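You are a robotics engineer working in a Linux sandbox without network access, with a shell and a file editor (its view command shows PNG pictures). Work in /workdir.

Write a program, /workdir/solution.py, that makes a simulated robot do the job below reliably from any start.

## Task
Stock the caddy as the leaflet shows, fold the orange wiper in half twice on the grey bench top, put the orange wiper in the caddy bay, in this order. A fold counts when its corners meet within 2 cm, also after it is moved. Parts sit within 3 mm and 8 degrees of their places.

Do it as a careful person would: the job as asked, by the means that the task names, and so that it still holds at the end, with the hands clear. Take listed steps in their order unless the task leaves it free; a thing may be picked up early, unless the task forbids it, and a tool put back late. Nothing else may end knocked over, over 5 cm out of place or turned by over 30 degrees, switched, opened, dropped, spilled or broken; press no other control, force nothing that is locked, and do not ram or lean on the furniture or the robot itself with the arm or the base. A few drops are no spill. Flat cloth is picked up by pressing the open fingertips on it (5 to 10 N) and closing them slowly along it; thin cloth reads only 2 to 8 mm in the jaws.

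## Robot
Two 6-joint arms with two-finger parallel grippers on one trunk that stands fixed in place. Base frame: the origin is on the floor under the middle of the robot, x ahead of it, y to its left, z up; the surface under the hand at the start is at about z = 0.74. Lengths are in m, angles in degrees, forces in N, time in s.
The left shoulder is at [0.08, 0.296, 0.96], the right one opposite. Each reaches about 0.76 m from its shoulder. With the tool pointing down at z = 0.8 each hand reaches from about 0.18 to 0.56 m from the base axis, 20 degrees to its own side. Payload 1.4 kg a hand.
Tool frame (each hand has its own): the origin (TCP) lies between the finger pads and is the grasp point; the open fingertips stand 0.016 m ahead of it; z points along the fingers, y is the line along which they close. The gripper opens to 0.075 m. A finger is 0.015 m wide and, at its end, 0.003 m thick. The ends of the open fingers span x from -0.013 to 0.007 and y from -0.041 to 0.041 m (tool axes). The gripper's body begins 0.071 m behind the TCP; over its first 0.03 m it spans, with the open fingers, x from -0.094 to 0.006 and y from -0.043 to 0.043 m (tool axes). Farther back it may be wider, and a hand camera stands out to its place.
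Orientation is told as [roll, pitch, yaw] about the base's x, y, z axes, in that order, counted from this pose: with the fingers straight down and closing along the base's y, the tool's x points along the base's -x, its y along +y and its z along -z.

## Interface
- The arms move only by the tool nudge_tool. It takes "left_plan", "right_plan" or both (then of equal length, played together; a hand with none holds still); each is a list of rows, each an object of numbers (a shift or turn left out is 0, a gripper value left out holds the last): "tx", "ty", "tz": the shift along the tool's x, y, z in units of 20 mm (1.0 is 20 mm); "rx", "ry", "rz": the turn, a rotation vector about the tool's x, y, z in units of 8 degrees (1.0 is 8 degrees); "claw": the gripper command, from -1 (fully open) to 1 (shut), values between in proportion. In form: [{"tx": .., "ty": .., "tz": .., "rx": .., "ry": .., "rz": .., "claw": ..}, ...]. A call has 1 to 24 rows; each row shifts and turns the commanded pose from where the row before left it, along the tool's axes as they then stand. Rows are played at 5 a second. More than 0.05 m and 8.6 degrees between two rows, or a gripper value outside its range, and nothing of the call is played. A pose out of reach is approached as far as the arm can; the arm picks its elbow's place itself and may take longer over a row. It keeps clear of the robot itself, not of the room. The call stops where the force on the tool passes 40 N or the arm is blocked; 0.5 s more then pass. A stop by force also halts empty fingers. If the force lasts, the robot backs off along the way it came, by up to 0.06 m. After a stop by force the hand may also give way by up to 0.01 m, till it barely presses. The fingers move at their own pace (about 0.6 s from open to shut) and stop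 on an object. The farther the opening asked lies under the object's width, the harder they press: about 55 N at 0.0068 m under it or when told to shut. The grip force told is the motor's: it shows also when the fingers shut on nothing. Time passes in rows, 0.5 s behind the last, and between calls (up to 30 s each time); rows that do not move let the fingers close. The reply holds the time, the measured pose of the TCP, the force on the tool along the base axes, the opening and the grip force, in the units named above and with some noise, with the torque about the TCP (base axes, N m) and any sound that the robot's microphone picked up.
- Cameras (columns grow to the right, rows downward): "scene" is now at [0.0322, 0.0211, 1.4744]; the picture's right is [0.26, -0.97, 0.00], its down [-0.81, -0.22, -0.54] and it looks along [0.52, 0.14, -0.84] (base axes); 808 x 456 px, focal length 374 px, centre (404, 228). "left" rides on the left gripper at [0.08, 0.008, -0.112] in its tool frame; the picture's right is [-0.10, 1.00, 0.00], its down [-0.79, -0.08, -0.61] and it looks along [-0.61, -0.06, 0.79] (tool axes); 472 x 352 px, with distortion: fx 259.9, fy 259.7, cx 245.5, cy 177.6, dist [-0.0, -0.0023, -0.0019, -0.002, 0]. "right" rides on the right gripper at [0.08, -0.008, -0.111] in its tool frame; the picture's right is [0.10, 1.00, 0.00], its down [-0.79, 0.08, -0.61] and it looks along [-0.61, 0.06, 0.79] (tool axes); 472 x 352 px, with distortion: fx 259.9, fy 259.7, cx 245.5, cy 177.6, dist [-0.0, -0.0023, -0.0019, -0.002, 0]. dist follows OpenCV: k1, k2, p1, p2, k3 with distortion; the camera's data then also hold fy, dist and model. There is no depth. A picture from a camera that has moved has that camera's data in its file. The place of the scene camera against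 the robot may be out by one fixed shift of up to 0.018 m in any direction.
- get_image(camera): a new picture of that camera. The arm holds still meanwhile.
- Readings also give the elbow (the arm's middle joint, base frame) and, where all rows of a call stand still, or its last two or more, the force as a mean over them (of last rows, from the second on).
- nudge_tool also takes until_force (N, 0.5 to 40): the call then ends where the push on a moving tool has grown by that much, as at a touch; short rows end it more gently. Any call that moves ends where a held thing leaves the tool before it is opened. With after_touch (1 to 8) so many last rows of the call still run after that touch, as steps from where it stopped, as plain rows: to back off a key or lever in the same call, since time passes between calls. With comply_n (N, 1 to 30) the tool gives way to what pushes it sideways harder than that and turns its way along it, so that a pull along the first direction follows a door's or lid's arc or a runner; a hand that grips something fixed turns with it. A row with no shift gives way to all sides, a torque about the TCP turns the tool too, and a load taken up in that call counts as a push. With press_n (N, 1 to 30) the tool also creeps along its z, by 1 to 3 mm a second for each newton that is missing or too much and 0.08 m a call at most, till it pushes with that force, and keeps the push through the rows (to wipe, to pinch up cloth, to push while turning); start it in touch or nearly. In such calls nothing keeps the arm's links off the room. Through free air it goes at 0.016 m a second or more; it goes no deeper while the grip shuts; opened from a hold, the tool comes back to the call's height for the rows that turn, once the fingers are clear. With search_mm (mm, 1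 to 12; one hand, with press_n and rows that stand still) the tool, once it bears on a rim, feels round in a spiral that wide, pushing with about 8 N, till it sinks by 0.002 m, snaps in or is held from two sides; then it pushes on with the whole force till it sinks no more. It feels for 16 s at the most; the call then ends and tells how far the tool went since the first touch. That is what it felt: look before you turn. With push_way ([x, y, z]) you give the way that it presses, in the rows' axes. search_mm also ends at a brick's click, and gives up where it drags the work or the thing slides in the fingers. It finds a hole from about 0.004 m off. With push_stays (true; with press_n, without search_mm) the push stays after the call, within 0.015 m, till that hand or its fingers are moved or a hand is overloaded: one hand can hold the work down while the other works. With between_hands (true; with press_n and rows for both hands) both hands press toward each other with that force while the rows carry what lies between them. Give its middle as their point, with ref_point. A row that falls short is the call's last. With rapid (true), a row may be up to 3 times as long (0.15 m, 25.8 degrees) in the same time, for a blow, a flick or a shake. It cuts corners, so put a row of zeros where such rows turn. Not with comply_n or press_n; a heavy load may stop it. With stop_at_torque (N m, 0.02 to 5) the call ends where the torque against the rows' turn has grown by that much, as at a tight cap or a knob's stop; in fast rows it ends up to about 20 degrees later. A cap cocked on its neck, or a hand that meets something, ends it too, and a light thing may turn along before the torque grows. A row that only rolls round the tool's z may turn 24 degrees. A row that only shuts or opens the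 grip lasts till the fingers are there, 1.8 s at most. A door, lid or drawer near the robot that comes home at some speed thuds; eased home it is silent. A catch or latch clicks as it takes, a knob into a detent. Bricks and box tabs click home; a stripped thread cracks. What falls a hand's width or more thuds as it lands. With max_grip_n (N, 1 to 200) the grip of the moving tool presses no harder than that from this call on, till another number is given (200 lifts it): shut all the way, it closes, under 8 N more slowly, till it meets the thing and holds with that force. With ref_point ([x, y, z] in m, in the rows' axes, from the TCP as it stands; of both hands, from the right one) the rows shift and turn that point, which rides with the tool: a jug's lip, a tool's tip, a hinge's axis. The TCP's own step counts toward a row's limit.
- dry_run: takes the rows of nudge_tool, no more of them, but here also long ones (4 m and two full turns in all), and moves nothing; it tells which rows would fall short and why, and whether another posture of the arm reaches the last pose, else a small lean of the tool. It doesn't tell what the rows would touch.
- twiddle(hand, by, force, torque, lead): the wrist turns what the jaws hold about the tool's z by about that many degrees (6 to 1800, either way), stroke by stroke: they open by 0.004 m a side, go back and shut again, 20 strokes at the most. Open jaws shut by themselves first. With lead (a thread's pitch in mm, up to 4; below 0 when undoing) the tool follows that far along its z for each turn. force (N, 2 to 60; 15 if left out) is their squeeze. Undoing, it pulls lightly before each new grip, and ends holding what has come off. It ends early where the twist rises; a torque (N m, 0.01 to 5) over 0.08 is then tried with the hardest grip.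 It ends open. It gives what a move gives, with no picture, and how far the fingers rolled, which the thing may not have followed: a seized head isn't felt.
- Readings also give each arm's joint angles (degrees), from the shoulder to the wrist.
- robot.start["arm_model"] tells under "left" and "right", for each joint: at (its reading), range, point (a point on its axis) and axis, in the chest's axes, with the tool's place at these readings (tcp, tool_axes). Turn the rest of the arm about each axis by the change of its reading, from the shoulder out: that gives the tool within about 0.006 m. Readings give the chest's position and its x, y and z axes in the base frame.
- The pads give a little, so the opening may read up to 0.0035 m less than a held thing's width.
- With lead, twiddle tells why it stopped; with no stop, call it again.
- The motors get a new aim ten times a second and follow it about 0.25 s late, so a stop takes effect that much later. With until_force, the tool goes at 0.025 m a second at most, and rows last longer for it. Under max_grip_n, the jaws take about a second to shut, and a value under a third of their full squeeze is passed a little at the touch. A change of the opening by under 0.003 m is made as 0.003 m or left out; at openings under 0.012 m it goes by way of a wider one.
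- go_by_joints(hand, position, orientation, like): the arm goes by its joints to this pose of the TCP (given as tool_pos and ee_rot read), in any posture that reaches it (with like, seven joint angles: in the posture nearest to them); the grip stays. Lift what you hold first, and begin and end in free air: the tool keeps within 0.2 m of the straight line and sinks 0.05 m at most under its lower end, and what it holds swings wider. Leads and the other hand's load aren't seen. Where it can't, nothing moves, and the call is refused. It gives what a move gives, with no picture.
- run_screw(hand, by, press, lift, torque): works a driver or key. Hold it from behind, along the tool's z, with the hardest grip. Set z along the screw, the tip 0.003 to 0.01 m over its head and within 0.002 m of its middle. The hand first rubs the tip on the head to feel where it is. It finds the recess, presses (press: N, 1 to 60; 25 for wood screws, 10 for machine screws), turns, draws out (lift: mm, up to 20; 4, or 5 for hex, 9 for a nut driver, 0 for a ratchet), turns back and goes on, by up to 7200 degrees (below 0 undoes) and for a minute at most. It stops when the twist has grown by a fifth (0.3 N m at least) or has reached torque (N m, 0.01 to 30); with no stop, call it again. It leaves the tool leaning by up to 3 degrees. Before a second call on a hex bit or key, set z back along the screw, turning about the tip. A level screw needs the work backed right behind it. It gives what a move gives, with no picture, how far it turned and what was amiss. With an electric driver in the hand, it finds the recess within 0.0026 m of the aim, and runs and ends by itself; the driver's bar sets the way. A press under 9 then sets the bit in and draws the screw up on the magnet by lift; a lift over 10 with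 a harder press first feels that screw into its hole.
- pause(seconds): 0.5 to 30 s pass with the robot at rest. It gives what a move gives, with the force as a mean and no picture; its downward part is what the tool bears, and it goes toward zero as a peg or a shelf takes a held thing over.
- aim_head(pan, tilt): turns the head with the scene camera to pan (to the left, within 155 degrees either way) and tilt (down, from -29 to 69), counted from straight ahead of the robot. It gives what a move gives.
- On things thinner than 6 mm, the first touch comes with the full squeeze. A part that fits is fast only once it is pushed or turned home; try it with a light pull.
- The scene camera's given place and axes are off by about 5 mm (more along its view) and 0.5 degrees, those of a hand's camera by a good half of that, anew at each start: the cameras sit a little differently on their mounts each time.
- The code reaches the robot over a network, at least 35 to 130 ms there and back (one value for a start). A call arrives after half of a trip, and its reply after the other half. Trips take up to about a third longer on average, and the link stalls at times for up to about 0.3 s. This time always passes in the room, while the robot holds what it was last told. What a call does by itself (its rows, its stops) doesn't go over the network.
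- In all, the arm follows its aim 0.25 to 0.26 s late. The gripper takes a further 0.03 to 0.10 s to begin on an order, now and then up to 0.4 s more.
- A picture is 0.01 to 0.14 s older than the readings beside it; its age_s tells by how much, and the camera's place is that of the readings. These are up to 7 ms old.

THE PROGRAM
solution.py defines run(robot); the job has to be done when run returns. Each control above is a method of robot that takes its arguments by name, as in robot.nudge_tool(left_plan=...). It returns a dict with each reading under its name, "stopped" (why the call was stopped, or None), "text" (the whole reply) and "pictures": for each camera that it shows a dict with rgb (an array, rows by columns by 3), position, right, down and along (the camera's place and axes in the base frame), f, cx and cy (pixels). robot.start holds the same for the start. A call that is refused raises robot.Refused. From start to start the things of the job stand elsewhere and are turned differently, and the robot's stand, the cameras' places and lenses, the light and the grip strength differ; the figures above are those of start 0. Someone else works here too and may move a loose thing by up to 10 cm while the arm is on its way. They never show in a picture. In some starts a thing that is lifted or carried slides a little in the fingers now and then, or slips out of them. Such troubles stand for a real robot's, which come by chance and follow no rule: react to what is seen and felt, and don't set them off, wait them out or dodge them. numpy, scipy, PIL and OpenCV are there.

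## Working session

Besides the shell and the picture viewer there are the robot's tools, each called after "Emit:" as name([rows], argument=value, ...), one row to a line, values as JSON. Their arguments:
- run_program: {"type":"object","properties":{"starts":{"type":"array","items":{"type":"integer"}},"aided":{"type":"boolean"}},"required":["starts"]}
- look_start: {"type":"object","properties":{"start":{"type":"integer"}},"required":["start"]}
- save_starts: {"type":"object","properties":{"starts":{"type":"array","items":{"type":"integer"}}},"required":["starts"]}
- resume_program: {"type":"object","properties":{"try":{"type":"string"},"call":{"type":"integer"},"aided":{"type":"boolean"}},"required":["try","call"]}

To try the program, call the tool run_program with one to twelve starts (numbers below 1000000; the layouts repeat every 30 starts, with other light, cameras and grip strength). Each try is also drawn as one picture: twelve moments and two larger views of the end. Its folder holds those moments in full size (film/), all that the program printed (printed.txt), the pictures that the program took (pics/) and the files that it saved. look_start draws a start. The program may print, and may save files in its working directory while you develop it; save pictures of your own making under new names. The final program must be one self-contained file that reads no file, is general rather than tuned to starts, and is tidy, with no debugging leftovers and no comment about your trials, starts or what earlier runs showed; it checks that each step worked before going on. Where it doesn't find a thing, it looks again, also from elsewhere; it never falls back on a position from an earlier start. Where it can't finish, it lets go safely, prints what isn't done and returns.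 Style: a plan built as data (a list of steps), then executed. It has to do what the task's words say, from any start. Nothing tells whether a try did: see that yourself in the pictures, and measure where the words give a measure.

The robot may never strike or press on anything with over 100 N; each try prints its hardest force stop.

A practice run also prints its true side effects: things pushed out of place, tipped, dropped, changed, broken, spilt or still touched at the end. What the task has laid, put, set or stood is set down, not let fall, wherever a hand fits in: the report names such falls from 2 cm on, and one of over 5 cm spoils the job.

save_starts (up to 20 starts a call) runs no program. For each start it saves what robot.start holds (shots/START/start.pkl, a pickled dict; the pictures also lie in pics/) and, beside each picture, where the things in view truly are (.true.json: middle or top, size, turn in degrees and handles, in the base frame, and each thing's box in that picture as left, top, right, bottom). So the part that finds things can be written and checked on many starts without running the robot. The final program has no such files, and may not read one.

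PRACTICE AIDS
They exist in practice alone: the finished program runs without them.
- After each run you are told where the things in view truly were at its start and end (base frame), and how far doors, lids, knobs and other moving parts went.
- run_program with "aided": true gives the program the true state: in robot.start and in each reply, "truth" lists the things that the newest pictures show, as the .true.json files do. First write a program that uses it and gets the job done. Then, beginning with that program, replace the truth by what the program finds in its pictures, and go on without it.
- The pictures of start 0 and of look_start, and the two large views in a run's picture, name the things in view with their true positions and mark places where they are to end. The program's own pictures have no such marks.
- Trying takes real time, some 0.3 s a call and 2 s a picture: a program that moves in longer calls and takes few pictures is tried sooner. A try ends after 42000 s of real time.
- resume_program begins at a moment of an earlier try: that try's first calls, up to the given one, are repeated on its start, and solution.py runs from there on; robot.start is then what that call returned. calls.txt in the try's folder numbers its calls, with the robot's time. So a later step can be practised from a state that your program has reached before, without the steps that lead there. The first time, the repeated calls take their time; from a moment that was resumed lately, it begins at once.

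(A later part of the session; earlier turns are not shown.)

```bash
cd /workdir/dev; cat src/64_spreading.py; cat X.py e10.py D.sh RR.sh E.sh
```

```text
# ---------------------------------------------------------------- spreading the wiper out

SIDE_GAP = 0.04
TIP_DEPTH = 0.019
DIAGONAL = WIPER_SIDE * np.sqrt(2)
# Ways of fingertips that lay cloth out, from hanging free to lying: the distance to go and the height, in lengths of the cloth.
LONG_WAY = [(1.22, 1.1), (1.02, 0.93), (0.79, 0.78), (0.53, 0.53), (0.27, 0.27)]


def working_corner(room):
    """Where the near left corner of the wiper is to lie: beside the caddy, in reach of both hands."""
    return np.array([max(room.front + 0.015, 0.275), min(room.caddy[1, 3] - CADDY_HALF[1] - SIDE_GAP, 0), WIPER_Z])


def pleats_near(room, outline, tip, inset=0.011):
    """For some directions the pleat nearest to a tip that has both fingertips on the cloth."""
    places = Chart(tip - 0.1, tip + 0.1, 0.002).points(WIPER_Z).reshape(-1, 3)
    places[:, 0] = np.maximum(places[:, 0], max(room.front + 0.012, 0.262))
    pinches = []
    for way in level(outline.inward_at(tip) + np.arange(-75, 90, 30)):
        draw = way * PLEAT_OPENING / 2
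        inside = np.minimum(*(WIPER_CHART.read(outline.depth, places + side * draw) for side in (-1, 1)))
        costs = np.linalg.norm(places - tip, axis=1) + 5 * np.maximum(inset - inside, 0)
        pinches.append(Pinch(places[costs.argmin()], way, drift=draw, cost=costs.min() / 0.01))
    return pinches


def gathers_near(room, outline, tip):
    """For some directions the pinch that stands astride a tip and pushes its edges together."""
    offsets = outline.points[np.linalg.norm(outline.points - tip, axis=1) < 0.03] - tip
    pinches = []
    for turn, facing in product((0, -15, 15, -30, 30), (1, -1)):
        ahead, across = level(outline.inward_at(tip) + turn + np.array([0, 90]))
        depth = TIP_DEPTH - 0.004 * facing
        sides = offsets[offsets @ ahead < depth + 0.002] @ across
        place = at_height(tip + (depth - 0.008) * ahead + across * (sides.min() + sides.max()) / 2, BENCH_Z)
        pinches.append(Pinch(place, across, max(np.ptp(sides), 0.02) + 0.016, 0.008 * ahead, facing * ahead,
                             (turn / 12) ** 2, weight=4.5))
    return pinches


def take_tips(rig, room, outline, wanted, pinches_near):
    """Pinch tips of the outline where a look from close by shows them; tells the heading of the cloth from each hand's own."""
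    idle = next((arm.balls for hand, arm in rig.arms.items() if hand not in wanted), None)
    pinches = {hand: pinches_near(room, outline, tip) for hand, tip in wanted.items()}
    holds = choose_holds(room, pinches, idle)
    hover_over(rig, room, holds, 0.06)
    for hand, tip in wanted.items():
        closer = Outline(rig.look(hand), holds[hand].pinch.place)
        near = np.linalg.norm(closer.points - tip, axis=1) < 0.035
        if not near.any():
            raise Trouble("the wiper is not where it was")
        nearest = np.flatnonzero(near)[(closer.points[near] @ level(outline.inward_at(tip))).argmin()]
        dbg('closer', hand, tip[:2], np.round(1e3 * (closer.points[nearest] - tip)[:2]), closer.sure[nearest])  #dbg
        if closer.sure[nearest] and pinches_near is gathers_near:
            pinches[hand] = gathers_near(room, closer, closer.points[nearest])
        elif closer.sure[nearest]:
            pinches[hand] = [pinch.moved(pose_of(closer.points[nearest] - tip)) for pinch in pinches[hand]]
        pinches[hand] = [replace(pinch, facing=level(holds[hand].heading)) for pinch in pinches[hand]
                         if pinch.facing is None or pinch.facing @ level(holds[hand].heading) > 0]
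    holds = choose_holds(room, pinches, idle)
    hover_over(rig, room, holds, 0.03)
    close_on(rig, holds)
    return {hand: outline.inward_at(tip) - holds[hand].heading for hand, tip in wanted.items()}


def take_one_ply(rig, room, hand, heading, choices):
    """Pinch the tip that points toward a heading; again and in other ways while that takes no ply or several."""
    for left, pinches_near in reversed(list(enumerate(reversed(choices)))):
        outline = Outline(rig.look("scene"))
        try:
            twists = take_tips(rig, room, outline, {hand: outline.farthest(heading)}, pinches_near)
            if rig.arms[hand].opening < ONE_PLY or not left:
                return twists
        except Trouble:
            if not left:
                raise
        let_go(rig, room, [hand])


def track_to(end, heading, length, way):
    return np.array([at_height(end - length * back * level(heading), WIPER_Z + length * up) for back, up in way] + [end])


def stretch(rig):
    """Draw the hands apart until the cloth between them is taut."""
    gain = 1
    while gain > 0.011 and span_of(rig) < DIAGONAL - 0.03:
        before = span_of(rig)
        rig.shift({"right": 0.022 * level(-90)}, step=0.012)
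        gain = span_of(rig) - before
        dbg('stretch', round(before, 3), round(gain, 3), [arm.force[1] for arm in rig.arms.values()], [arm.opening for arm in rig.arms.values()])  #dbg


def lay_out(rig, room, twists, end, heading, length):
    """Lift held cloth of a length until it hangs free and draw it out toward a heading, with the hands turned to let it trail.

    The left hand, or else the right one, comes down at the end; two hands keep the cloth taut between them.
    """
    track, both = track_to(end, heading, length, LONG_WAY), len(twists) == 2
    track[0, 2] = max(track[0, 2], WIPER_Z + 0.31)
    aside, axes = {"left": 0 * UP, "right": both * span_of(rig) * level(-90)}, {}
    for hand, twist in twists.items():
        radials = heading_of(track + aside[hand] - arm_root(hand))
        trail, most = heading + 180 + 45 * both * SIDE[hand] * np.cos(np.radians(heading)), 100 - np.ptp(radials) / 2
        axes[hand] = tool_axes(radials.mean() + np.clip(wrapped(trail - twist - radials.mean()), -most, most), 0)
    carry_wiper(rig, room, {hand: track[0] + aside[hand] for hand in twists}, axes)
    if both:
        stretch(rig)
        aside["right"] = (span_of(rig) - 0.004) * level(-90)
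    rig.look('scene'); W('hanging')  #dbg
    lead_wiper(rig, room, {hand: track[1:] + aside[hand] for hand in twists}, axes)


def unfold(rig, room, heading):
    """Open the cloth corner by corner: what trails behind when it is drawn out is one of its own corners."""
    start, length = working_corner(room) + 0.015 * UP, DIAGONAL - TIP_DEPTH
    for count in range(5):
        twists = take_one_ply(rig, room, "right", heading, (gathers_near, pleats_near))
        lay_out(rig, room, twists, start + [0.12, -0.07 - length, 0], -90, length - 0.02)
        offsets = Outline(rig.look("scene")).points - tips(rig)["right"]
        trailing = offsets[np.linalg.norm(offsets, axis=1).argmax()]
        heading = heading_of(trailing)
        dbg('# drawn', np.linalg.norm(trailing)); W('drawn')  #dbg
        if np.linalg.norm(trailing) > length - 0.055 - 0.015 * count:
            break
        let_go(rig, room)
    else:
        raise Trouble("the wiper does not fall open")
    twists |= take_one_ply(rig, room, "left", heading, (gathers_near, pleats_near))
    lay_out(rig, room, twists, start + [0.02, -0.03, 0], 180, DIAGONAL / 2)
    let_go(rig, room, ["right"])
    rig.look('scene'); dbg('# triangle'); W('triangle')  #dbg
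    twists |= take_one_ply(rig, room, "right", 0, [partial(pleats_near, inset=inset) for inset in (0.02, 0.04, 0.011)])
    lay_out(rig, room, twists, working_corner(room) + [0.29, -0.02, 0.02], 0, 0.255)
    let_go(rig, room)
    room.trailed = 180


def tip_cost(room, corner):
    """How little a tip of the outline promises to be one of the cloth's own corners."""
    return corner.blunt / 0.01 + abs(corner.angle - 90) / 20 + 0.03 / corner.lengths.min() + 5 * (corner.point[0] < room.front)


def fetch_back(rig, room, outline):
    """Take cloth that lies on the caddy, or where its tips cannot be had, to the free part of the bench."""
    places = outline.middle + np.r_[np.zeros((1, 3)), 0.04 * level(np.arange(0, 360, 60))] + 0.006 * UP
    pleats = [Pinch(place, level(heading), cost=1e3 * np.sum((place - outline.middle) ** 2))
              for place in places[WIPER_CHART.read(outline.depth, places) > 0.015] for heading in range(0, 180, 30)]
    holds = choose_holds(room, {"right": pleats}, rig.arms["left"].balls)
    hover_over(rig, room, holds, 0.05)
    close_on(rig, holds)
    lay_out(rig, room, {"right": 90 - holds["right"].heading}, working_corner(room) + [0.12, -0.3, 0.015], -90, 0.22)
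    let_go(rig, room)


def spread_wiper(rig, room, outline):
    """One go at getting the cloth flat, by the means that its outline and the goes so far suggest."""
    park(rig, room)
    room.trailed = None
    clean, goes = near_hem(outline, 0.03), room.goes
    near = clean or Hem({hand: outline.farthest(180 - 50 * side) for hand, side in SIDE.items()})
    is_open = outline.area > 0.62 * WIPER_SIDE**2 and near.length > 0.19 and (len(goes) < 5 or "unfold" in goes[-5:])
    holds = is_open and hem_holds(room, near, partial(edge_gathers, inset=0 if clean else 0.008))
    if outline.middle[1] > room.caddy[1, 3] - CADDY_HALF[1] or not holds and goes[-4:] == ["unfold"] * 4:
        goes.append("fetch")
        fetch_back(rig, room, outline)
    elif not goes and lies_halved(rig, room, outline, 0.045):
        goes.append("reopen")
        reopen(rig, room, outline)
    elif holds and clean and goes[-2:] != ["draw back"] * 2:
        goes.append("draw back")
        draw_back(rig, room, near, holds)
    elif holds:
        goes.append("turn over")
        turn_over(rig, room, near, holds)
    else:
        best = min(outline.corners, key=lambda corner: tip_cost(room, corner), default=None)
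        goes.append("unfold")
        unfold(rig, room, heading_of(best.point - outline.middle) if goes[:-1] and best else -125)
"""X.py template 'args' RUN call : build an experiment for a resume; IDS are worked out from the log"""
import sys,re,subprocess,numpy as np
t,a,run,call=sys.argv[1:5]; ids=[1,2,3,0]
import os
log=f"../runs/{os.environ.get('FROM',run)}/log.txt"; call=os.environ.get("AT",call)
for l in open(log):
    m=re.match(r'\[\d+s c(\d+) t[\d.]+\] wiper flat (\[\[.*?\]\])',l)
    if m and int(m[1])<=int(call):
        c=np.array(eval(m[2])); near=np.argsort(c[:,0])[:2]; far=np.argsort(c[:,0])[2:]; nl,nr=sorted(near,key=lambda k:-c[k,1]); fl,fr=sorted(far,key=lambda k:-c[k,1]); ids=[int(k) for k in (fl,nl,nr,fr)]
open('cur.py','w').write(open(t).read().replace('ARGS',a).replace('IDS',str(ids)))
subprocess.run(['python3','build.py','cur.py',run.split('start')[1]])
def run(robot):
    first,ids=ARGS
    rig,caddy=dev_setup(robot,False); rig.look('scene'); room=dev_room(caddy,rig.arms); _D.ids=ids; _D.tag='start'
    dbg('DONE',execute([replace(s,tries=1,back_to=None) for s in make_plan()[-first:]],rig,room))
#!/bin/bash
# digest of the newest run(s)
cd /workdir/runs; for d in $(ls -d [0-9]*_* | sort -n | tail -${1:-1}); do echo "== $d $(ls $d/v*.pkl | wc -l) views"; grep -E "ST |APART|BEHIND|RESULT|TROUBLE|CRASH|\] closed \[|Error|Trouble|PLIES" $d/log.txt | sed -E 's/^\[[0-9]+s (c[0-9]+) t[0-9.]+\]/\1/' | cut -c1-150; done
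#!/bin/bash
# RR.sh N : outcome digest of the last N runs
cd /workdir/runs; for R in $(ls -d $1_*); do echo -n "$R: "; python3 - $R <<'PY'
import re,sys
out=[];err=''
for l in open(sys.argv[1]+'/log.txt'):
    m=re.match(r'\[\d+s c(\d+) t([\d.]+)\] (.*)',l)
    if not m: continue
    c,t,x=m.groups()
    e=re.match(r'# (\w+) fold1 err \[([\d. e-]+)\] all ([\d.]+)',x)
    if e: err={'fold1':'/'.join(str(round(1e3*float(v))) for v in e[2].split()),'fold2':str(round(1e3*float(e[3]))),'align':'/'.join(str(round(1e3*float(v))) for v in e[2].split()),**dict.fromkeys(('stow','tidy','bay'),str(round(1e3*float(e[3]))))}.get(e[1],'')
    if x.startswith('TROUBLE'): out.append('!'+' '.join(x.split()[2:])[-22:].replace(' ','_'))
    if x.startswith('RESULT'):
        _,n,ok=x.split()[:3]; out.append(n+(f'({err})' if err else '')+('+' if ok=='True' else '-')+(f'c{c}' if ok=='True' else ''))
print(' '.join(out),'t',t)
PY
done
#!/bin/bash
# E.sh n : ST lines of the last n runs
cd /workdir/runs; for R in $(ls -d [0-9]*_start* | sort -n | tail -${1:-1}); do echo "== $R"; grep -E "\] (ST|TROUBLE|Trace|APART)|Error|Trouble" $R/log.txt | sed -E 's/^\[[0-9]+s (c[0-9]+) t[0-9.]+\] (ST )?/\1 /' | cut -c1-150; done
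```

```bash
cd /workdir/dev; cat > a14.py <<'E'
from a13 import *
k=dict(STEP=0.018,FAINT=0.008,RIM=0.13,BEND=0.08,TH=0.65,DEC=0.99,CAP=0.88)
S4=[i for i in it if i['kind']==4]
for M in (0.003,0.005):
    out=[]
    for i in S4:
        a=new(i,**k); q=(OFF>a-M).all(-1); j=dict(i,hidden=i['hidden']|q,cloth=i['cloth']&~q)
        b=new(j,**k) if j['cloth'].sum()>30 else a
        d=[np.linalg.norm(b-p) for p in i['ao']+[i['a']]]
        out.append((i,a,b,min(d),np.linalg.norm(b-i['ao'][0]),max(np.linalg.norm(p-i['ao'][0]) for p in i['ao'][1:])))
    o=np.array([x[3:] for x in out]); print(M,'near a true corner',(o[:,0]<0.007).mean(),'flag&bad',((o[:,1]>0.013)&(o[:,2]>0.013)).sum(),'flag&ok',((o[:,1]>0.013)&(o[:,2]<0.013)).sum(),'noflag&bad',((o[:,1]<0.013)&(o[:,2]>0.015)).sum())
def tile2(i,a,b):
    im=tile(i,a)[::-1].copy(); cv2.drawMarker(im,tuple(int(x*1.7) for x in PLY_CHART.cells(b)[::-1]),(0,0,0),0,9); return im[::-1]
sel=[x for x in out if x[4]>0.013 or x[5]>0.015][:40]; ims=[tile2(*x[:3]) for x in sel]; n=8; ims+=[ims[0]*0]*(-len(ims)%n)
cv2.imwrite('../view/v.png',np.vstack([np.hstack(ims[k:k+n]) for k in range(0,len(ims),n)]))
E
python3 a14.py
```

```text
0.003 near a true corner 0.6923076923076923 flag&bad 46 flag&ok 4 noflag&bad 12
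0.005 near a true corner 0.717948717948718 flag&bad 45 flag&ok 3 noflag&bad 14
```

View /workdir/view/v.png

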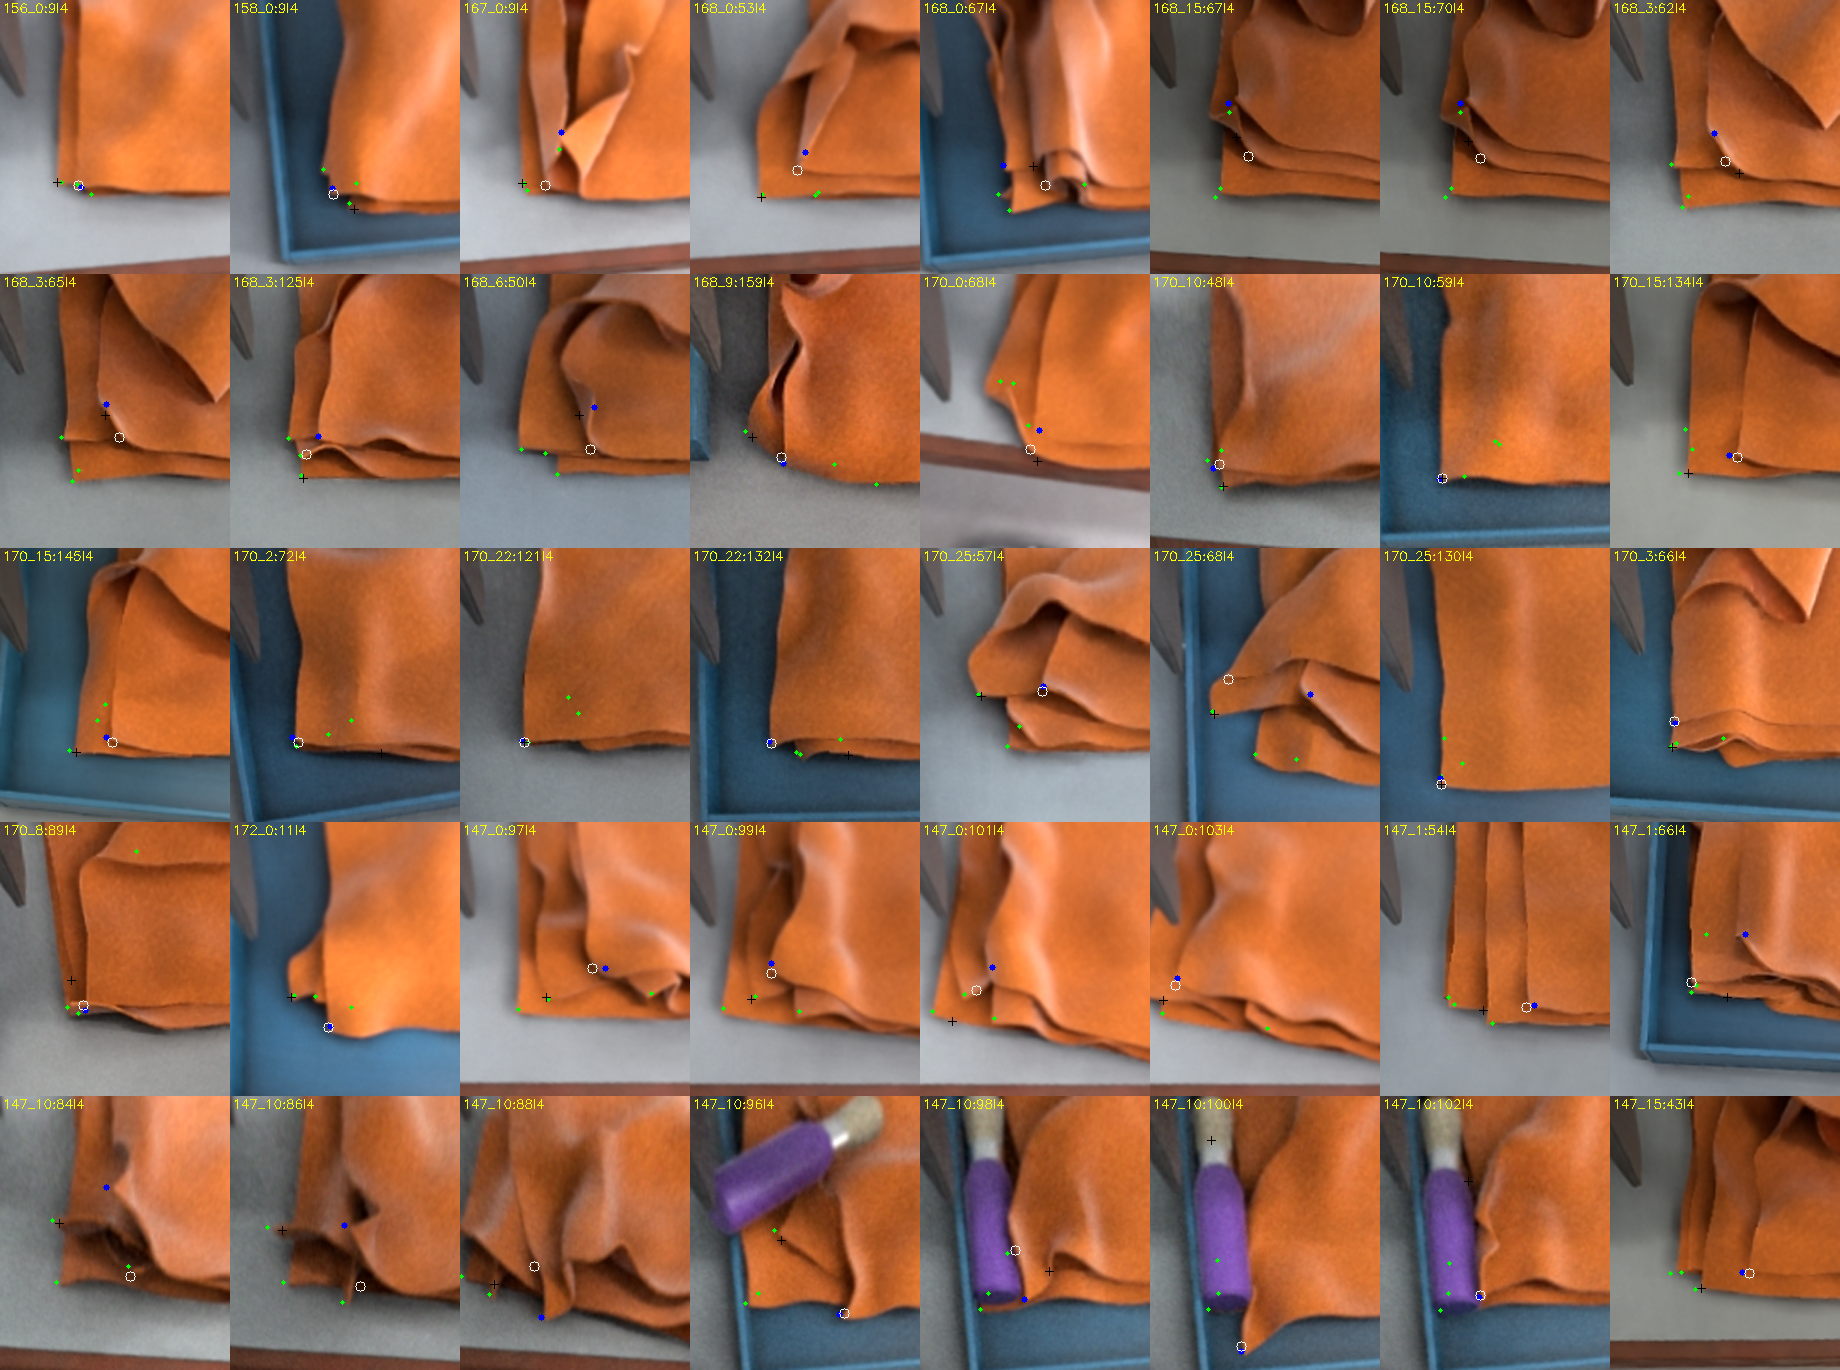

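```bash
cd /workdir/dev; cp -r src src_bak193; cat > /tmp/e.py <<'E'
from ed import *
between(W,"PLY_CHART = Chart","def ply_corners",'''PLY_CHART = Chart((-0.03, -0.03), (0.09, 0.07), 0.00075)
# The steps in shade that mark a ply's edge, where it is straight and where it is wavy.
STRAIGHT_STEP, WAVY_STEP = 0.008, 0.018
# Along a ply's edge: the cost of a cell without a mark, the worth of one on the outline, the cost of a bend, the weight of the next cell.
UNMARKED, ON_RIM, BEND, FADING = 0.65, 0.13, 0.08, 0.99


def edge_filter(angle):
    """A filter for sharp steps in shade across a line at an angle to the rows."""
    along, across = np.tensordot(turn_about_z(angle)[:2, :2], np.mgrid[-7:8, -7:8][::-1], 1)
    narrow, wide = (across * np.exp(-((across / width) ** 2 + (along / 2) ** 2) / 2) for width in (0.8, 1.6))
    return narrow / (narrow * across).sum() - wide / (wide * across).sum()


def edge_marks(shade):
    """How surely each cell lies on a step from shade to light that runs roughly along the rows."""
    slope = ndimage.gaussian_filter(shade, (1.1, 3.0), order=(1, 0))
    straight = (slope - ndimage.median_filter(slope, (9, 1))) / STRAIGHT_STEP
    wavy = np.max([cv2.filter2D(shade.copy(), -1, edge_filter(angle)) for angle in range(-40, 41, 20)], 0) / WAVY_STEP
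    return np.maximum(np.clip(straight, 0, 0.88), np.clip(wavy, 0, 1))


def best_runs(gains):
    """For each cell the most that can be gained on a fairly straight way from there to the last column."""
    runs = gains.copy()
    for column in reversed(range(gains.shape[1] - 1)):
        ahead = FADING * runs[:, column + 1]
        runs[:, column] += np.maximum(ahead, ndimage.maximum_filter1d(ahead, 3) - BEND)
    return runs


''')
between(W,"    scores = -PLY_DEPTH","    top = places",'''    scores = np.zeros(cloth.shape)
    for turned in (np.asarray, np.transpose):
        within, on_rim = edge_marks(turned(shade)) - UNMARKED, ON_RIM - 0.02 * (turned(depth) - 1)
        scores += turned(best_runs(np.select([turned(hidden), turned(depth) > 3.5, turned(depth) > 0], [0, within, on_rim], -1)))
''')
sub('00_head.py','''    """A step could not be done."""
''','''    """A step could not be done."""


class Spoilt(Trouble):
    """A step could not be done, and it is no use to repeat it without those before it."""
''')
sub('10_arm.py','''    def take(self, reply, ways=None):
        for hand''','''    def take(self, reply, ways=None):
        self.time = reply["time"]
        for hand''')
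between(F,"CORNER_OPENING, INSETS","\n\n@dataclass",'''CORNER_OPENING = 0.036
# Inward of the near edge and of the side: what a corner's shift loses in landing, the shift that
# bares the corner below, and for a number of plies the top corner's place from the lowest one.
LANDING, BARING, INSETS = (0.002, 0.003), (0.014, 0.01), {2: (0.001, 0.004), 4: (0.005, 0.004)}
# For one look after another: the miss of a corner that is good enough, and the miss that is past mending.
MISSES = [(0.008, 0.08), (0.008, 0.04), (0.009, 0.03), (0.011, 0.025), (0.012, 0)]
''')
sub(F,'''        return np.cross(UP, self.along) * (-1 if self.mirrored else 1)
''','''        return np.cross(UP, self.along) * (-1 if self.mirrored else 1)

    def ways(self, hand):
        """The directions of the cloth's two edges from a corner."""
        return np.array([self.inward, SIDE[hand] * self.along])
''')
between(F,"def lies_stacked","def lies_in_bay",'''def lies_stacked(rig, room, outline):
    return outline.misfit(HALF_SIDE, HALF_SIDE) < 0.04


''')
sub(F,"np.c_[hem.inward, SIDE[corner] * hem.along]","hem.ways(corner).T")
between(F,"def near_corners","def reopen",'''def sight_plies(rig, room, outline, hands, plies):
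    """For the folded cloth's near corners: the top ply's corner and the outline's tip, from close by."""
    hem, found = Hem.near(Outline(outline.view, z=room.floor(outline.middle) + 0.001 * plies)), {}
    for holds in in_turns(rig, room, corner_pleats(hem, {hand: hem.corners[hand] for hand in hands})):
        hover_over(rig, room, holds, 0.045, FULL_OPENING)
        found |= {hand: ply_corners(rig.look(hand), hem.corners[hand], hem.ways(hand)) for hand in holds}
    return found


def corner_to_move(room, hand, top, tip, ways, plies):
    """The top corner, or a middle one that sticks out beside it, and by how much it misses its place over the lowest."""
    apart = np.linalg.norm(tip - top)
    beyond = ways @ (room.lowest[hand] - tip) if plies > 2 and hand in room.lowest else None
    if apart > 0.006 and (beyond is None or beyond.max() < -0.003):
        room.lowest[hand] = tip
    if hand not in room.lowest:
        return top, BARING @ ways
    corner = tip if apart > 0.011 and beyond is not None and beyond.max() > 0.008 else top
    return corner, at_height(room.lowest[hand] + INSETS[plies] @ ways - corner, 0)


def match_corners(rig, room, outline, hands, plies):
    """Bring the folded cloth's near corners onto the lowest ones, which show below them or did so before."""
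    hem = Hem.near(outline)
    for enough, too_much in MISSES:
        corners, misses = {}, {}
        seen = sight_plies(rig, room, outline, hands, plies)
        for hand, (top, tip) in seen.items():
            corners[hand], misses[hand] = corner_to_move(room, hand, top, tip, hem.ways(hand), plies)
        worst = max(map(np.linalg.norm, misses.values()))
        dbg_plies(hem, seen, corners, misses, worst, room)  #dbg
        if worst < enough:
            return
        if worst > too_much:
            raise Spoilt("the wiper's corners do not meet")
        for holds in in_turns(rig, room, corner_pleats(hem, corners)):
            move_corners(rig, room, holds, {hand: misses[hand] + LANDING @ hem.ways(hand) for hand in holds})


''')
between(F,"def corners_apart","def side_edge","")
sub(F,'''    pat_corners(rig, room, look_over(rig, room), ["left"], 4)
''','')
between(R,"@dataclass\nclass Step","def wiper_step",'''# The time on the robot's clock from which on a failed step is not tried again, and the same for a vital one.
PATIENCE = {False: 5000, True: 6000}


@dataclass
class Step:
    """A step of the job: how it is done, how its result is checked, and how the robot gets clear after trouble.

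    A step that has spoilt the work goes back to the one named by back_to. When its tries or the
    time are used up, the job goes on without it, unless it is vital.
    """

    name: str
    do: Callable
    check: Callable
    recover: Callable
    tries: int
    back_to: str = None
    vital: bool = False


''')
between(R,"def make_plan","def attempt",'''def make_plan():
    spreading = "spread the wiper out"
    match_two, match_four = partial(match_corners, hands=SIDE, plies=2), partial(match_corners, hands=["left"], plies=4)
    return [
        Step("find the parts", survey_room, lambda rig, room: not missing_kinds(room), regain_parts, tries=2),
        *(Step(f"put the {kind.name} into its socket", partial(stock, kind), partial(is_seated, kind), regain_parts, tries=5) for kind in KINDS),
        Step("free the hands", free_hands, lambda rig, room: not room.held, regain_parts, tries=3),
        wiper_step(spreading, spread_wiper, lies_flat, tries=50, vital=True),
        wiper_step("fold the wiper in half", fold_first, partial(lies_halved, within=0.045), tries=12, back_to=spreading, vital=True),
        wiper_step("match the corners of the first fold", match_two, lies_halved, tries=10, back_to=spreading),
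        wiper_step("fold the wiper in half again", fold_second, lies_stacked, tries=10, back_to=spreading),
        wiper_step("match the corners of the second fold", match_four, lies_stacked, tries=8, back_to=spreading),
        wiper_step("put the wiper into the bay", stow_wiper, lies_in_bay, tries=8, back_to=spreading, vital=True),
        wiper_step("match the corners in the bay", match_four, lies_in_bay, tries=6, back_to=spreading),
    ]


''')
between(R,"        broken_off = isinstance","    return [name for name in names if name in undone]\n",'''        outcome = attempt(step.do, rig, room)
        if isinstance(outcome, Trouble):
            attempt(step.recover, rig, room)
        elif holds_good(step, rig, room):
            dbg_result(step, room, True)  #dbg
            undone.discard(step.name)
            index += 1
            continue
        dbg_result(step, room, False)  #dbg
        failures[step.name] += 1
        undone.add(step.name)
        if failures[step.name] >= step.tries or rig.time > PATIENCE[step.vital]:
            if step.vital:
                return [name for name in names if name in undone or name in names[index:]]
            index += 1
        elif step.back_to and not (type(outcome) is Trouble and failures[step.name] % 3 and holds_good(plan[index - 1], rig, room)):
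            index = names.index(step.back_to)
''')
between('./dbg.py',"def dbg_plies","def dbg_behind",'''def dbg_plies(hem,seen,corners,misses,worst,room):
    c=W('_'); n=_D.n-len(seen); tops={h:s[0] for h,s in seen.items()}; z=tops['left'][2]
    txt={h:f'{h[0]}:{"TIP" if corners[h] is not tops[h] else ""} miss {fmt(misses[h][:2])} tip {fmt((seen[h][1]-tops[h])[:2])}' for h in tops}
    if c is None or not hasattr(_D,'ids'): dbg('PLIES',n,round(1e3*worst),*txt.values()); return
    c=c[_D.ids]; T={'left':c[1],'right':c[2]} if len(tops)==2 else {'left':c[3]}; L={'left':c[0],'right':c[3]}
    dbg('PLIES',n,*[txt[h]+f' toperr {fmt((tops[h]-T[h])[:2])} lowerr {h in room.lowest and fmt((room.lowest[h]-L[h])[:2])}' for h in tops]); ST('look')
    if len(tops)==2: dbg_save('plies',hem={h:at_height(p,z) for h,p in hem.corners.items()},lower=L,top=T,all=c,z=z,views={h:n+k for k,h in enumerate(tops)})
    else: dbg_save('stack',view=n,all=c,corner=hem.corners['left'],ways=np.array([hem.inward,hem.along]),top=tops['left'],tip=seen['left'][1],low=room.lowest.get('left'))
''')
between('./dbg.py',"_TAGS=","class TimeUp","""_TAGS={'spread the wiper out':'spread','fold the wiper in half':'fold1','match the corners of the first fold':'align','fold the wiper in half again':'fold2','match the corners of the second fold':'tidy','put the wiper into the bay':'stow','match the corners in the bay':'bay'}
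from scipy.spatial.distance import pdist
""")
sub('00_head.py','cdist, pdist','cdist')
sub('./plan.py','[-5:]','[-7:]',0); sub('./plan.py','APART=0.028\n','')
E
PYTHONPATH=. python3 /tmp/e.py; grep -n pdist src/*; python3 X.py e10.py '(5,IDS)' 145_start0 142; python3 -m pyflakes ../solution.py 2>&1 | head
```

```text
python3.13: No module named pyflakes
```

```bash
cd /workdir/dev; sed -i 's/fold_second, lies_stacked, tries=10, back_to=spreading)/fold_second, lies_stacked, tries=10, back_to=spreading, vital=True)/' src/90_run.py; sed -i 's/back_to=None)/back_to=None,vital=False)/' e10.py; python3 X.py e10.py '(5,IDS)' 145_start0 142
```

```text
(no output)
```

Emit:
resume_program(try="193_start0", call=142, aided=true)

```text
start 0: the program ran to its end; ended at 411 s after 111 calls; force stops 0; side effects: none; picture: runs/194_start0/film.png
truly, at the start (base frame, m): spirit bottle middle [0.304, 0.44, 0.778], turned 89.0 degrees; grease pot middle [0.709, 0.355, 0.764], turned -65.0 degrees; polish bottle middle [0.298, 0.344, 0.774], turned 88.0 degrees; swab tube middle [0.407, 0.429, 0.78], turned 78.0 degrees; brass brush middle [0.587, 0.288, 0.781], turned -69.0 degrees; go gauge middle [0.465, 0.403, 0.773], turned -94.0 degrees; loupe middle [0.537, 0.34, 0.761], turned -34.0 degrees; no-go gauge middle [0.393, 0.343, 0.773], turned -64.0 degrees; bristle brush middle [0.352, 0.333, 0.781], turned -68.0 degrees; orange wiper middle [0.424, -0.151, 0.764], its own corners [[0.425, -0.152, 0.741], [0.429, -0.251, 0.747], [0.478, -0.137, 0.753], [0.371, -0.069, 0.741]], 18% lying open; grey bench top top [0.598, -0.06, 0.74], turned -90.0 degrees; caddy bay top [0.398, 0.155, 0.744], turned -90.0 degrees; care caddy middle [0.448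, 0.155, 0.752], turned -90.0 degrees
truly, at the end (base frame, m): oil bottle middle [0.612, 0.344, 0.784], turned -157.0 degrees; spirit bottle middle [0.304, 0.44, 0.778], turned 89.0 degrees; grease pot middle [0.709, 0.355, 0.764], turned -65.0 degrees; polish bottle middle [0.298, 0.344, 0.774], turned 88.0 degrees; swab tube middle [0.407, 0.429, 0.78], turned 78.0 degrees; brass brush middle [0.587, 0.288, 0.781], turned -69.0 degrees; go gauge middle [0.465, 0.403, 0.773], turned -94.0 degrees; loupe middle [0.537, 0.34, 0.761], turned -34.0 degrees; no-go gauge middle [0.393, 0.343, 0.773], turned -64.0 degrees; bristle brush middle [0.352, 0.333, 0.781], turned -68.0 degrees; orange wiper middle [0.397, 0.157, 0.75], its own corners [[0.333, 0.219, 0.754], [0.338, 0.23, 0.745], [0.334, 0.229, 0.746], [0.334, 0.229, 0.748]], 26% lying open; grey bench top top [0.598, -0.06, 0.74], turned -90.0 degrees; caddy bay top [0.398, 0.155, 0.744], turned -90.0 degrees
```

```bash
cd /workdir/dev; ./D.sh 1
```

```text
== 194_start0 33 views
c2 ST align L (3,3,0) R (6,5,0)
c5 PLIES 2 l: miss (13,-11) tip (-4,-4) toperr (-0,1) lowerr False r: miss (-4,-1) tip (-5,-5) toperr (-1,-0) lowerr (-0,-0)
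c5 ST look L (3,3,0) R (6,5,0)
c15 closed [0.0025, 0.0022]
c25 PLIES 6 l: miss (-11,3) tip (-11,7) toperr (-0,1) lowerr (-1,-1) r: miss (-4,-1) tip (-5,-5) toperr (-0,1) lowerr (1,2)
c25 ST look L (10,-10,-3) R (6,5,-1)
c34 closed [0.0027, 0.0022]
c44 PLIES 10 l: miss (4,2) tip (4,6) toperr (0,4) lowerr (-1,1) r: miss (-3,-4) tip (-5,-8) toperr (-0,1) lowerr (2,1)
c44 ST look L (-5,-9,1) R (7,7,-1)
c46 ST align L (-5,-9,1) R (7,7,-1)
c46 RESULT align True
c48 ST taking L (-5,-9,1) R (7,7,-1)
c56 closed [0.0027]
c57 BEHIND 15 0.0 [ 2.  3. 53. 32.]
c64 ST down (-5,-3,1) (16,-7,32) (2,-20,16) all 38
c68 ST fold2 (-3,-2,1) (3,6,-1) (-4,-9,5) all 18
c68 RESULT fold2 True
c70 PLIES 20 l: miss (9,5) tip (5,15) toperr (-0,1) lowerr (0,1)
c70 ST look (-3,-2,1) (3,6,-1) (-4,-9,5) all 18
c79 closed [0.002]
c86 PLIES 22 l: miss (-5,1) tip (-16,3) toperr (1,2) lowerr (0,1)
c86 ST look (-4,-1,1) (0,4,3) (9,-6,6) all 15
c88 ST tidy (-4,-1,1) (0,4,3) (9,-6,6) all 15
c88 RESULT tidy True
c90 ST taking (-4,-1,1) (0,4,3) (9,-6,6) all 15
c96 closed [0.0077]
c97 BEHIND 26 0.0 [28. 28. 31. 47.]
c97 ST closed (-4,1,0) (5,4,3) (-2,-3,19) all 20
c100 ST stage (-3,1,1) (7,5,6) (-2,-5,22) all 23
c102 ST stage (-5,0,3) (-2,3,14) (-5,0,19) all 20
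c103 ST down (-5,-1,2) (-2,3,15) (-5,0,18) all 19
c107 ST stow (-4,-1,1) (-4,-1,3) (-5,-11,9) all 15
c107 RESULT stow True
c109 PLIES 31 l: miss (4,6) tip (-1,11) toperr (2,1) lowerr (-4,1)
c109 ST look (-4,-1,1) (-4,-1,3) (-5,-11,9) all 15
c111 ST bay (-4,-1,1) (-4,-1,3) (-5,-11,9) all 15
c111 RESULT bay True
```

```bash
cd /workdir/dev; cat src/45_survey.py; grep -n -i "loupe" ../runs/168_start25/log.txt | cut -c1-170 | head -30
```

```text
# ---------------------------------------------------------------- surveying the bench

PART_HAND = "left"
PART_CHART = Chart((0.14, -0.45), (0.90, 0.62), 0.002)
CLOSE_BY, GOOD_MATCH = 0.40, 0.42
# The merit of a sighting that will do for a part known to be there, of two that will do for any part, and of one.
LIKELY, FAIR, CERTAIN = 0.6, 0.7, 0.85


def bench_edge(view, starts, way):
    """How far the bench reaches along a way from a row of points, up to its dark trim or to what hides it."""
    steps = np.arange(0, 0.45, 0.002)
    light = np.median(view.sample(view.project(starts[:, None] + steps[:, None] * way), brightness(view.rgb)[..., 0]), 0)
    return steps[np.r_[light[:-3] - light[3:] > 0.25, True].argmax() + 2]


def find_leaflet(view, caddy):
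    """The pose of the pale board that leans back behind the caddy."""
    edge = [(0, y, 0) for y in np.linspace(-0.19, 0.19, 16)] + [(0, y, z) for y in (-0.21, 0.21) for z in np.linspace(0.015, 0.07, 5)]
    outward = np.array([(0, 0, -0.007)] * 16 + [(0, -0.008, 0)] * 5 + [(0, 0.008, 0)] * 5)
    places = (Chart((0.15, -0.25), (0.40, 0.2), 0.006).points(BENCH_Z) + caddy[:3, 3]).reshape(-1, 1, 3)
    light, best = brightness(view.smooth)[..., 0], (-np.inf, None)
    for heading in range(-24, 25, 3):
        axes = Rotation.from_euler("yz", [LEAFLET_LEAN, heading], degrees=True).as_matrix()
        inner, outer = (view.sample(view.project(places + (edge + side * outward) @ axes.T), light) for side in (-1, 1))
        scores = (np.clip(inner - outer, -0.1, 0.3) + np.clip(inner - brightness(bench_colour(view)), -0.3, 0.2)).mean(1)
        best = max(best, (scores.max(), pose_of(places[scores.argmax(), 0], axes)), key=lambda each: each[0])
    return best[1]


def find_room(view, arms):
    """The caddy, the bench's front edge, the wall beside it and the leaflet, from a scene picture."""
    caddy = find_caddy(view)
    if caddy is None:
        raise Trouble("the caddy is not seen")
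    x, y = caddy[:2, 3]
    beside = Chart((x - 0.1, y + 0.2), (x + 0.3, y + 0.2), 0.01).points(BENCH_Z)[:, 0]
    before = Chart((x - 0.1, y - 0.4), (x - 0.1, y + 0.3), 0.01).points(BENCH_Z)[0]
    return Room(arms, caddy, x - 0.095 - bench_edge(view, before, level(180)), y + 0.204 + bench_edge(view, beside, level(90)), find_leaflet(view, caddy))


def open_places(view, room):
    """The chart's points on whatever a part could rest on, and which of them the view is good for."""
    places = PART_CHART.points(0.0)
    places[..., 2] = room.floor(places)
    eye, local = (carry(np.linalg.inv(room.leaflet), each) for each in (view.eye, places))
    on_board = eye + (local - eye) * (eye[0] / np.minimum(eye[0] - local[..., :1], -1e-6))
    behind = (local[..., 0] > -0.005) & (box_distance(on_board, *LEAFLET_BOX) < 0.005)
    near = view.tool is None or np.linalg.norm(places - view.eye, axis=-1) < CLOSE_BY
    return places, (places[..., 0] > room.front - 0.025) & (places[..., 1] < room.wall) & ~behind & near


def likely_parts(maps, kind, places, allowed, lying, hidden):
    """The few places where a kind fits a view best, standing or lying."""
    pivot = 0.3 * kind.heights[2]
    pivots = places + UP * (kind.radius if lying else pivot)
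    painted = maps.view.sample(maps.view.project(pivots), maps[kind.paint]) > 0.3
    cells = np.argwhere(allowed & ndimage.binary_dilation(painted, iterations=3))
    cells = cells[::1 + len(cells) // (3000 if lying else 20000)]
    if not len(cells):
        return []
    axes, pivots = level(np.arange(0, 360, 15)) if lying else [UP], pivots[tuple(cells.T)]
    scores = np.array([match_part(maps, kind, pivots - pivot * axis, axis, hidden) for axis in axes])
    parts = []
    while len(parts) < 4 and scores.max() > 0.2:
        turn, best = np.unravel_index(scores.argmax(), scores.shape)
        parts.append(Part(kind, pivots[best] - pivot * axes[turn], axes[turn]))
        scores[:, np.linalg.norm(pivots - pivots[best], axis=1) < 0.012] = 0
    return parts


def find_parts(view, room, kinds):
    """Those of the kinds that a view shows; what fits best is taken first and is not taken for anything else."""
    maps, (places, allowed) = paints_of(view), open_places(view, room)
    found = {kind: part for kind, part in room.parts.items() if kind not in kinds}
    for lying in (False, True):
        hidden = cover(view, found.values())
        options = [part for kind in kinds if kind not in found for part in likely_parts(maps, kind, places, allowed, lying, hidden)]
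        while options:
            scores = [match_part(maps, part.kind, part.foot[None], part.axis, hidden)[0] for part in options]
            best = options[np.argmax(scores)]
            dbg('find', view.n, lying, best.kind.name, best.foot, round(max(scores), 2))  #dbg
            if max(scores) < GOOD_MATCH:
                break
            found[best.kind] = best
            hidden = cover(view, found.values(), grow=1)
            options = [part for part in options if part.kind != best.kind and best.distance(part.middle) > 0]
    return {kind: found[kind] for kind in kinds if kind in found}


def hidden_for(view, room, part):
    """A test for a part's points that a view does not show: behind nearer parts or fingers, or within the deck."""
    ahead = [other for other in room.parts.values() if other.kind != part.kind
             and np.linalg.norm(other.foot - view.eye) < np.linalg.norm(part.foot - view.eye)]
    covered = cover(view, ahead)

    def hidden(points):
        below = np.maximum(DECK_Z + 0.001 - points[..., 2:], 0) / (view.eye[2] - points[..., 2:])
        return covered(points) | ((below[..., 0] > 0) & (room.floor(points + below * (view.eye - points)) == DECK_Z))

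    return hidden


def shows(view, room, part):
    """Whether enough of a part's place is in a hand's picture to tell if the part is there."""
    return np.linalg.norm(part.foot - view.eye) < CLOSE_BY and hidden_for(view, room, part)(part_outline(part, view)[0]).mean() < 0.45


def sight_part(view, room, part, within):
    """A resting part as a hand's picture shows it near its place, and the merit of that sighting."""
    hidden, upright = hidden_for(view, room, part), part.tilt < 45
    shifts = Chart((-within,) * 2, (within,) * 2, 0.001 if upright else 0.002).points(0).reshape(-1, 3)
    axes = [UP] if upright else level(heading_of(part.axis) + np.arange(-20, 21, 5))
    rough, score = best_match(paints_of(view), part, shifts, axes, hidden, part.kind.length / 3)
    height = BAY_Z if part.seated else room.floor(rough.middle) + (0 if upright else part.kind.radius)
    slack = np.radians(3 if part.seated or not upright else 0.3)

    def prior(each):
        return np.r_[(each.foot[2] - height) / 0.0008, (each.axis[:2] if upright else each.axis[2:]) / slack,
                     (each.middle - part.middle)[:2] / (within / 2.5)]

    seen, share = max((fit_part(view, start, hidden, prior) for start in (part, rough)), key=lambda fit: fit[1] - 0.01 * np.sum(prior(fit[0]) ** 2))
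    dbg_part('sight', view, room, seen, score, share)  #dbg
    return replace(seen, sure=True), (share + 0.3 * score) * (score > 0.05)


def in_sight(pose, points):
    """Which points a hand's camera sees from close by and clear of the fingers."""
    local = carry(np.linalg.inv(pose), points) - CAMERA_PLACE
    slope, aside = (local[:, :2] / np.maximum(local[:, 2:], 1e-3)).T
    return (np.abs(slope + 0.38) < 0.22) & (np.abs(aside) < 0.6) & (np.linalg.norm(local, axis=1) < CLOSE_BY - 0.03)


def look_at(rig, room, targets, eyes):
    """A slanting picture from close by of the first target and of as many others as may be, from a new place; or None."""
    def merit(pose):
        eye = carry(pose, CAMERA_PLACE)
        return (in_sight(pose, targets).sum() - gap(rig.arms[PART_HAND].pose, pose)[1] / 40 - 25 * max(unit(eye - targets[0])[2] - 0.82, 0)
                - 5 * sum(np.linalg.norm(eye - earlier) < 0.07 for earlier in eyes))

    pose = max(viewpoints(room, PART_HAND, targets[0]), default=None, key=merit)
    if pose is not None:
        travel(rig, room, {PART_HAND: pose}, height=BENCH_Z + 0.16, rest=1)
        eyes.append(carry(pose, CAMERA_PLACE))
        return rig.look(PART_HAND)


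def missing_kinds(room):
    return [kind for kind in KINDS if kind not in room.parts and not (room.held and room.held.kind == kind)]


def inspect_parts(rig, room):
    """Look from close by at the parts that are not sure, and forget those that do not show."""
    eyes, failures, glimpsed = [], [], set()
    while unsure := sorted((part for part in room.parts.values() if not part.sure), key=lambda part: part.foot[0]):
        view = look_at(rig, room, np.array([part.middle for part in unsure]), eyes)
        for part in filter(partial(shows, view, room), unsure) if view else ():
            seen, merit = sight_part(view, room, part, 0.004 if part.seated else 0.016)
            if merit > CERTAIN or merit > FAIR and (part.kind in glimpsed or part.seated):
                room.parts[part.kind] = seen if not part.seated else replace(part, sure=True)
            elif merit > FAIR:
                glimpsed.add(part.kind)
        if not room.parts[unsure[0].kind].sure:
            failures.append(unsure[0].kind)
            if failures.count(unsure[0].kind) == 3:
                del room.parts[unsure[0].kind]


def search_bench(rig, room):
    """Go over the bench with the hand's camera as long as parts are missing."""
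    unseen = Chart((room.front + 0.04, -0.15), (room.caddy[0, 3] + 0.3, room.wall - 0.06), 0.07).points(BENCH_Z).reshape(-1, 3)
    unseen = unseen[np.argsort(np.linalg.norm(unseen - room.last_hold, axis=1))]
    while missing_kinds(room) and len(unseen):
        view, unseen = look_at(rig, room, unseen, []), unseen[1:]
        if view:
            unseen = unseen[~in_sight(view.tool, unseen)]
            for kind, part in find_parts(view, room, missing_kinds(room)).items():
                seen, merit = sight_part(view, room, part, 0.004)
                if merit > FAIR and shows(view, room, part):
                    room.parts[kind] = replace(seen, sure=merit > CERTAIN + 0.15)
            inspect_parts(rig, room)


def resight_caddy(rig, room):
    """Put the caddy's place right by a look at its deck from close by."""
    middle = np.mean([kind.socket for kind in KINDS], 0)
    view = look_at(rig, room, carry(room.caddy, [middle] + [kind.socket for kind in KINDS]), [])
    held = [room.held.moved(view.tool)] if view and room.held else []
    sighting = view and sight_deck(view, room.caddy, 20, cover(view, [*held, *room.parts.values()]))
    if sighting:
        heading = heading_of(sighting.caddy[:3, 0])
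        place = view.on_plane(view.project(carry(sighting.caddy, middle)), DECK_Z) - carry(turn_about_z(heading), middle)
        room.shift_caddy(caddy_pose(*place[:2], heading))


def follow_caddy(rig, room, view):
    """Take over the caddy's place where a scene picture shows that it has been moved."""
    seen = find_caddy(view)
    if seen is not None and (np.array(gap(room.caddy, seen)) > (0.005, 1.2)).any():
        dbg('CADDY MOVED', gap(room.caddy, seen))  #dbg
        room.shift_caddy(seen)
        resight_caddy(rig, room)


def survey_room(rig, room):
    """Look over the whole bench anew and find every part; those that sit in the caddy go with it."""
    park(rig, room)
    view = rig.look("scene")
    follow_caddy(rig, room, view)
    room.leaflet = find_leaflet(view, room.caddy)
    shifts = Chart((-0.008,) * 2, (0.008,) * 2, 0.002).points(0).reshape(-1, 3)
    for part in room.parts.values():
        part.sure = part.seated or best_match(paints_of(view), part, shifts, [part.axis], hidden_for(view, room, part))[1] > GOOD_MATCH
    inspect_parts(rig, room)
    room.parts |= find_parts(view, room, missing_kinds(room))
    inspect_parts(rig, room)
    search_bench(rig, room)
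    room.just_surveyed = True
10:[7s c5 t5.8] find 1 False loupe [0.416 0.056 0.763] 0.37
11:[7s c5 t5.8] find 1 True loupe [0.7896 0.232  0.752 ] 0.58
22:[30s c16 t27.6] sight 6 loupe [0.33 0.27] err [610.8 -52.2  -9.2] tilt 90.4 0
23:[33s c18 t30.2] sight 7 loupe [0.82 0.67] err [620.6 -45.3  -9.6] tilt 91.6 0
123:[256s c164 t228.8] direct loupe True inf inf
124:[258s c164 t228.8] direct loupe False inf inf
125:[258s c164 t228.8] TROUBLE loupe the hand finds no way with the loupe
126:[264s c166 t235.2] RESULT loupe False
127:[264s c166 t235.2] direct loupe True inf inf
128:[266s c166 t235.2] direct loupe False inf inf
129:[266s c166 t235.2] TROUBLE loupe the hand finds no way with the loupe
130:[271s c168 t239.3] RESULT loupe False
131:[271s c168 t239.3] direct loupe True inf inf
132:[273s c168 t239.3] direct loupe False inf inf
133:[273s c168 t239.3] TROUBLE loupe the hand finds no way with the loupe
134:[277s c170 t243.2] RESULT loupe False
135:[277s c170 t243.2] direct loupe True inf inf
136:[279s c170 t243.2] direct loupe False inf inf
137:[279s c170 t243.2] TROUBLE loupe the hand finds no way with the loupe
138:[283s c172 t247.1] RESULT loupe False
139:[284s c172 t247.1] direct loupe True inf inf
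140:[285s c172 t247.1] direct loupe False inf inf
141:[285s c172 t247.1] TROUBLE loupe the hand finds no way with the loupe
142:[289s c174 t250.9] RESULT loupe False
```

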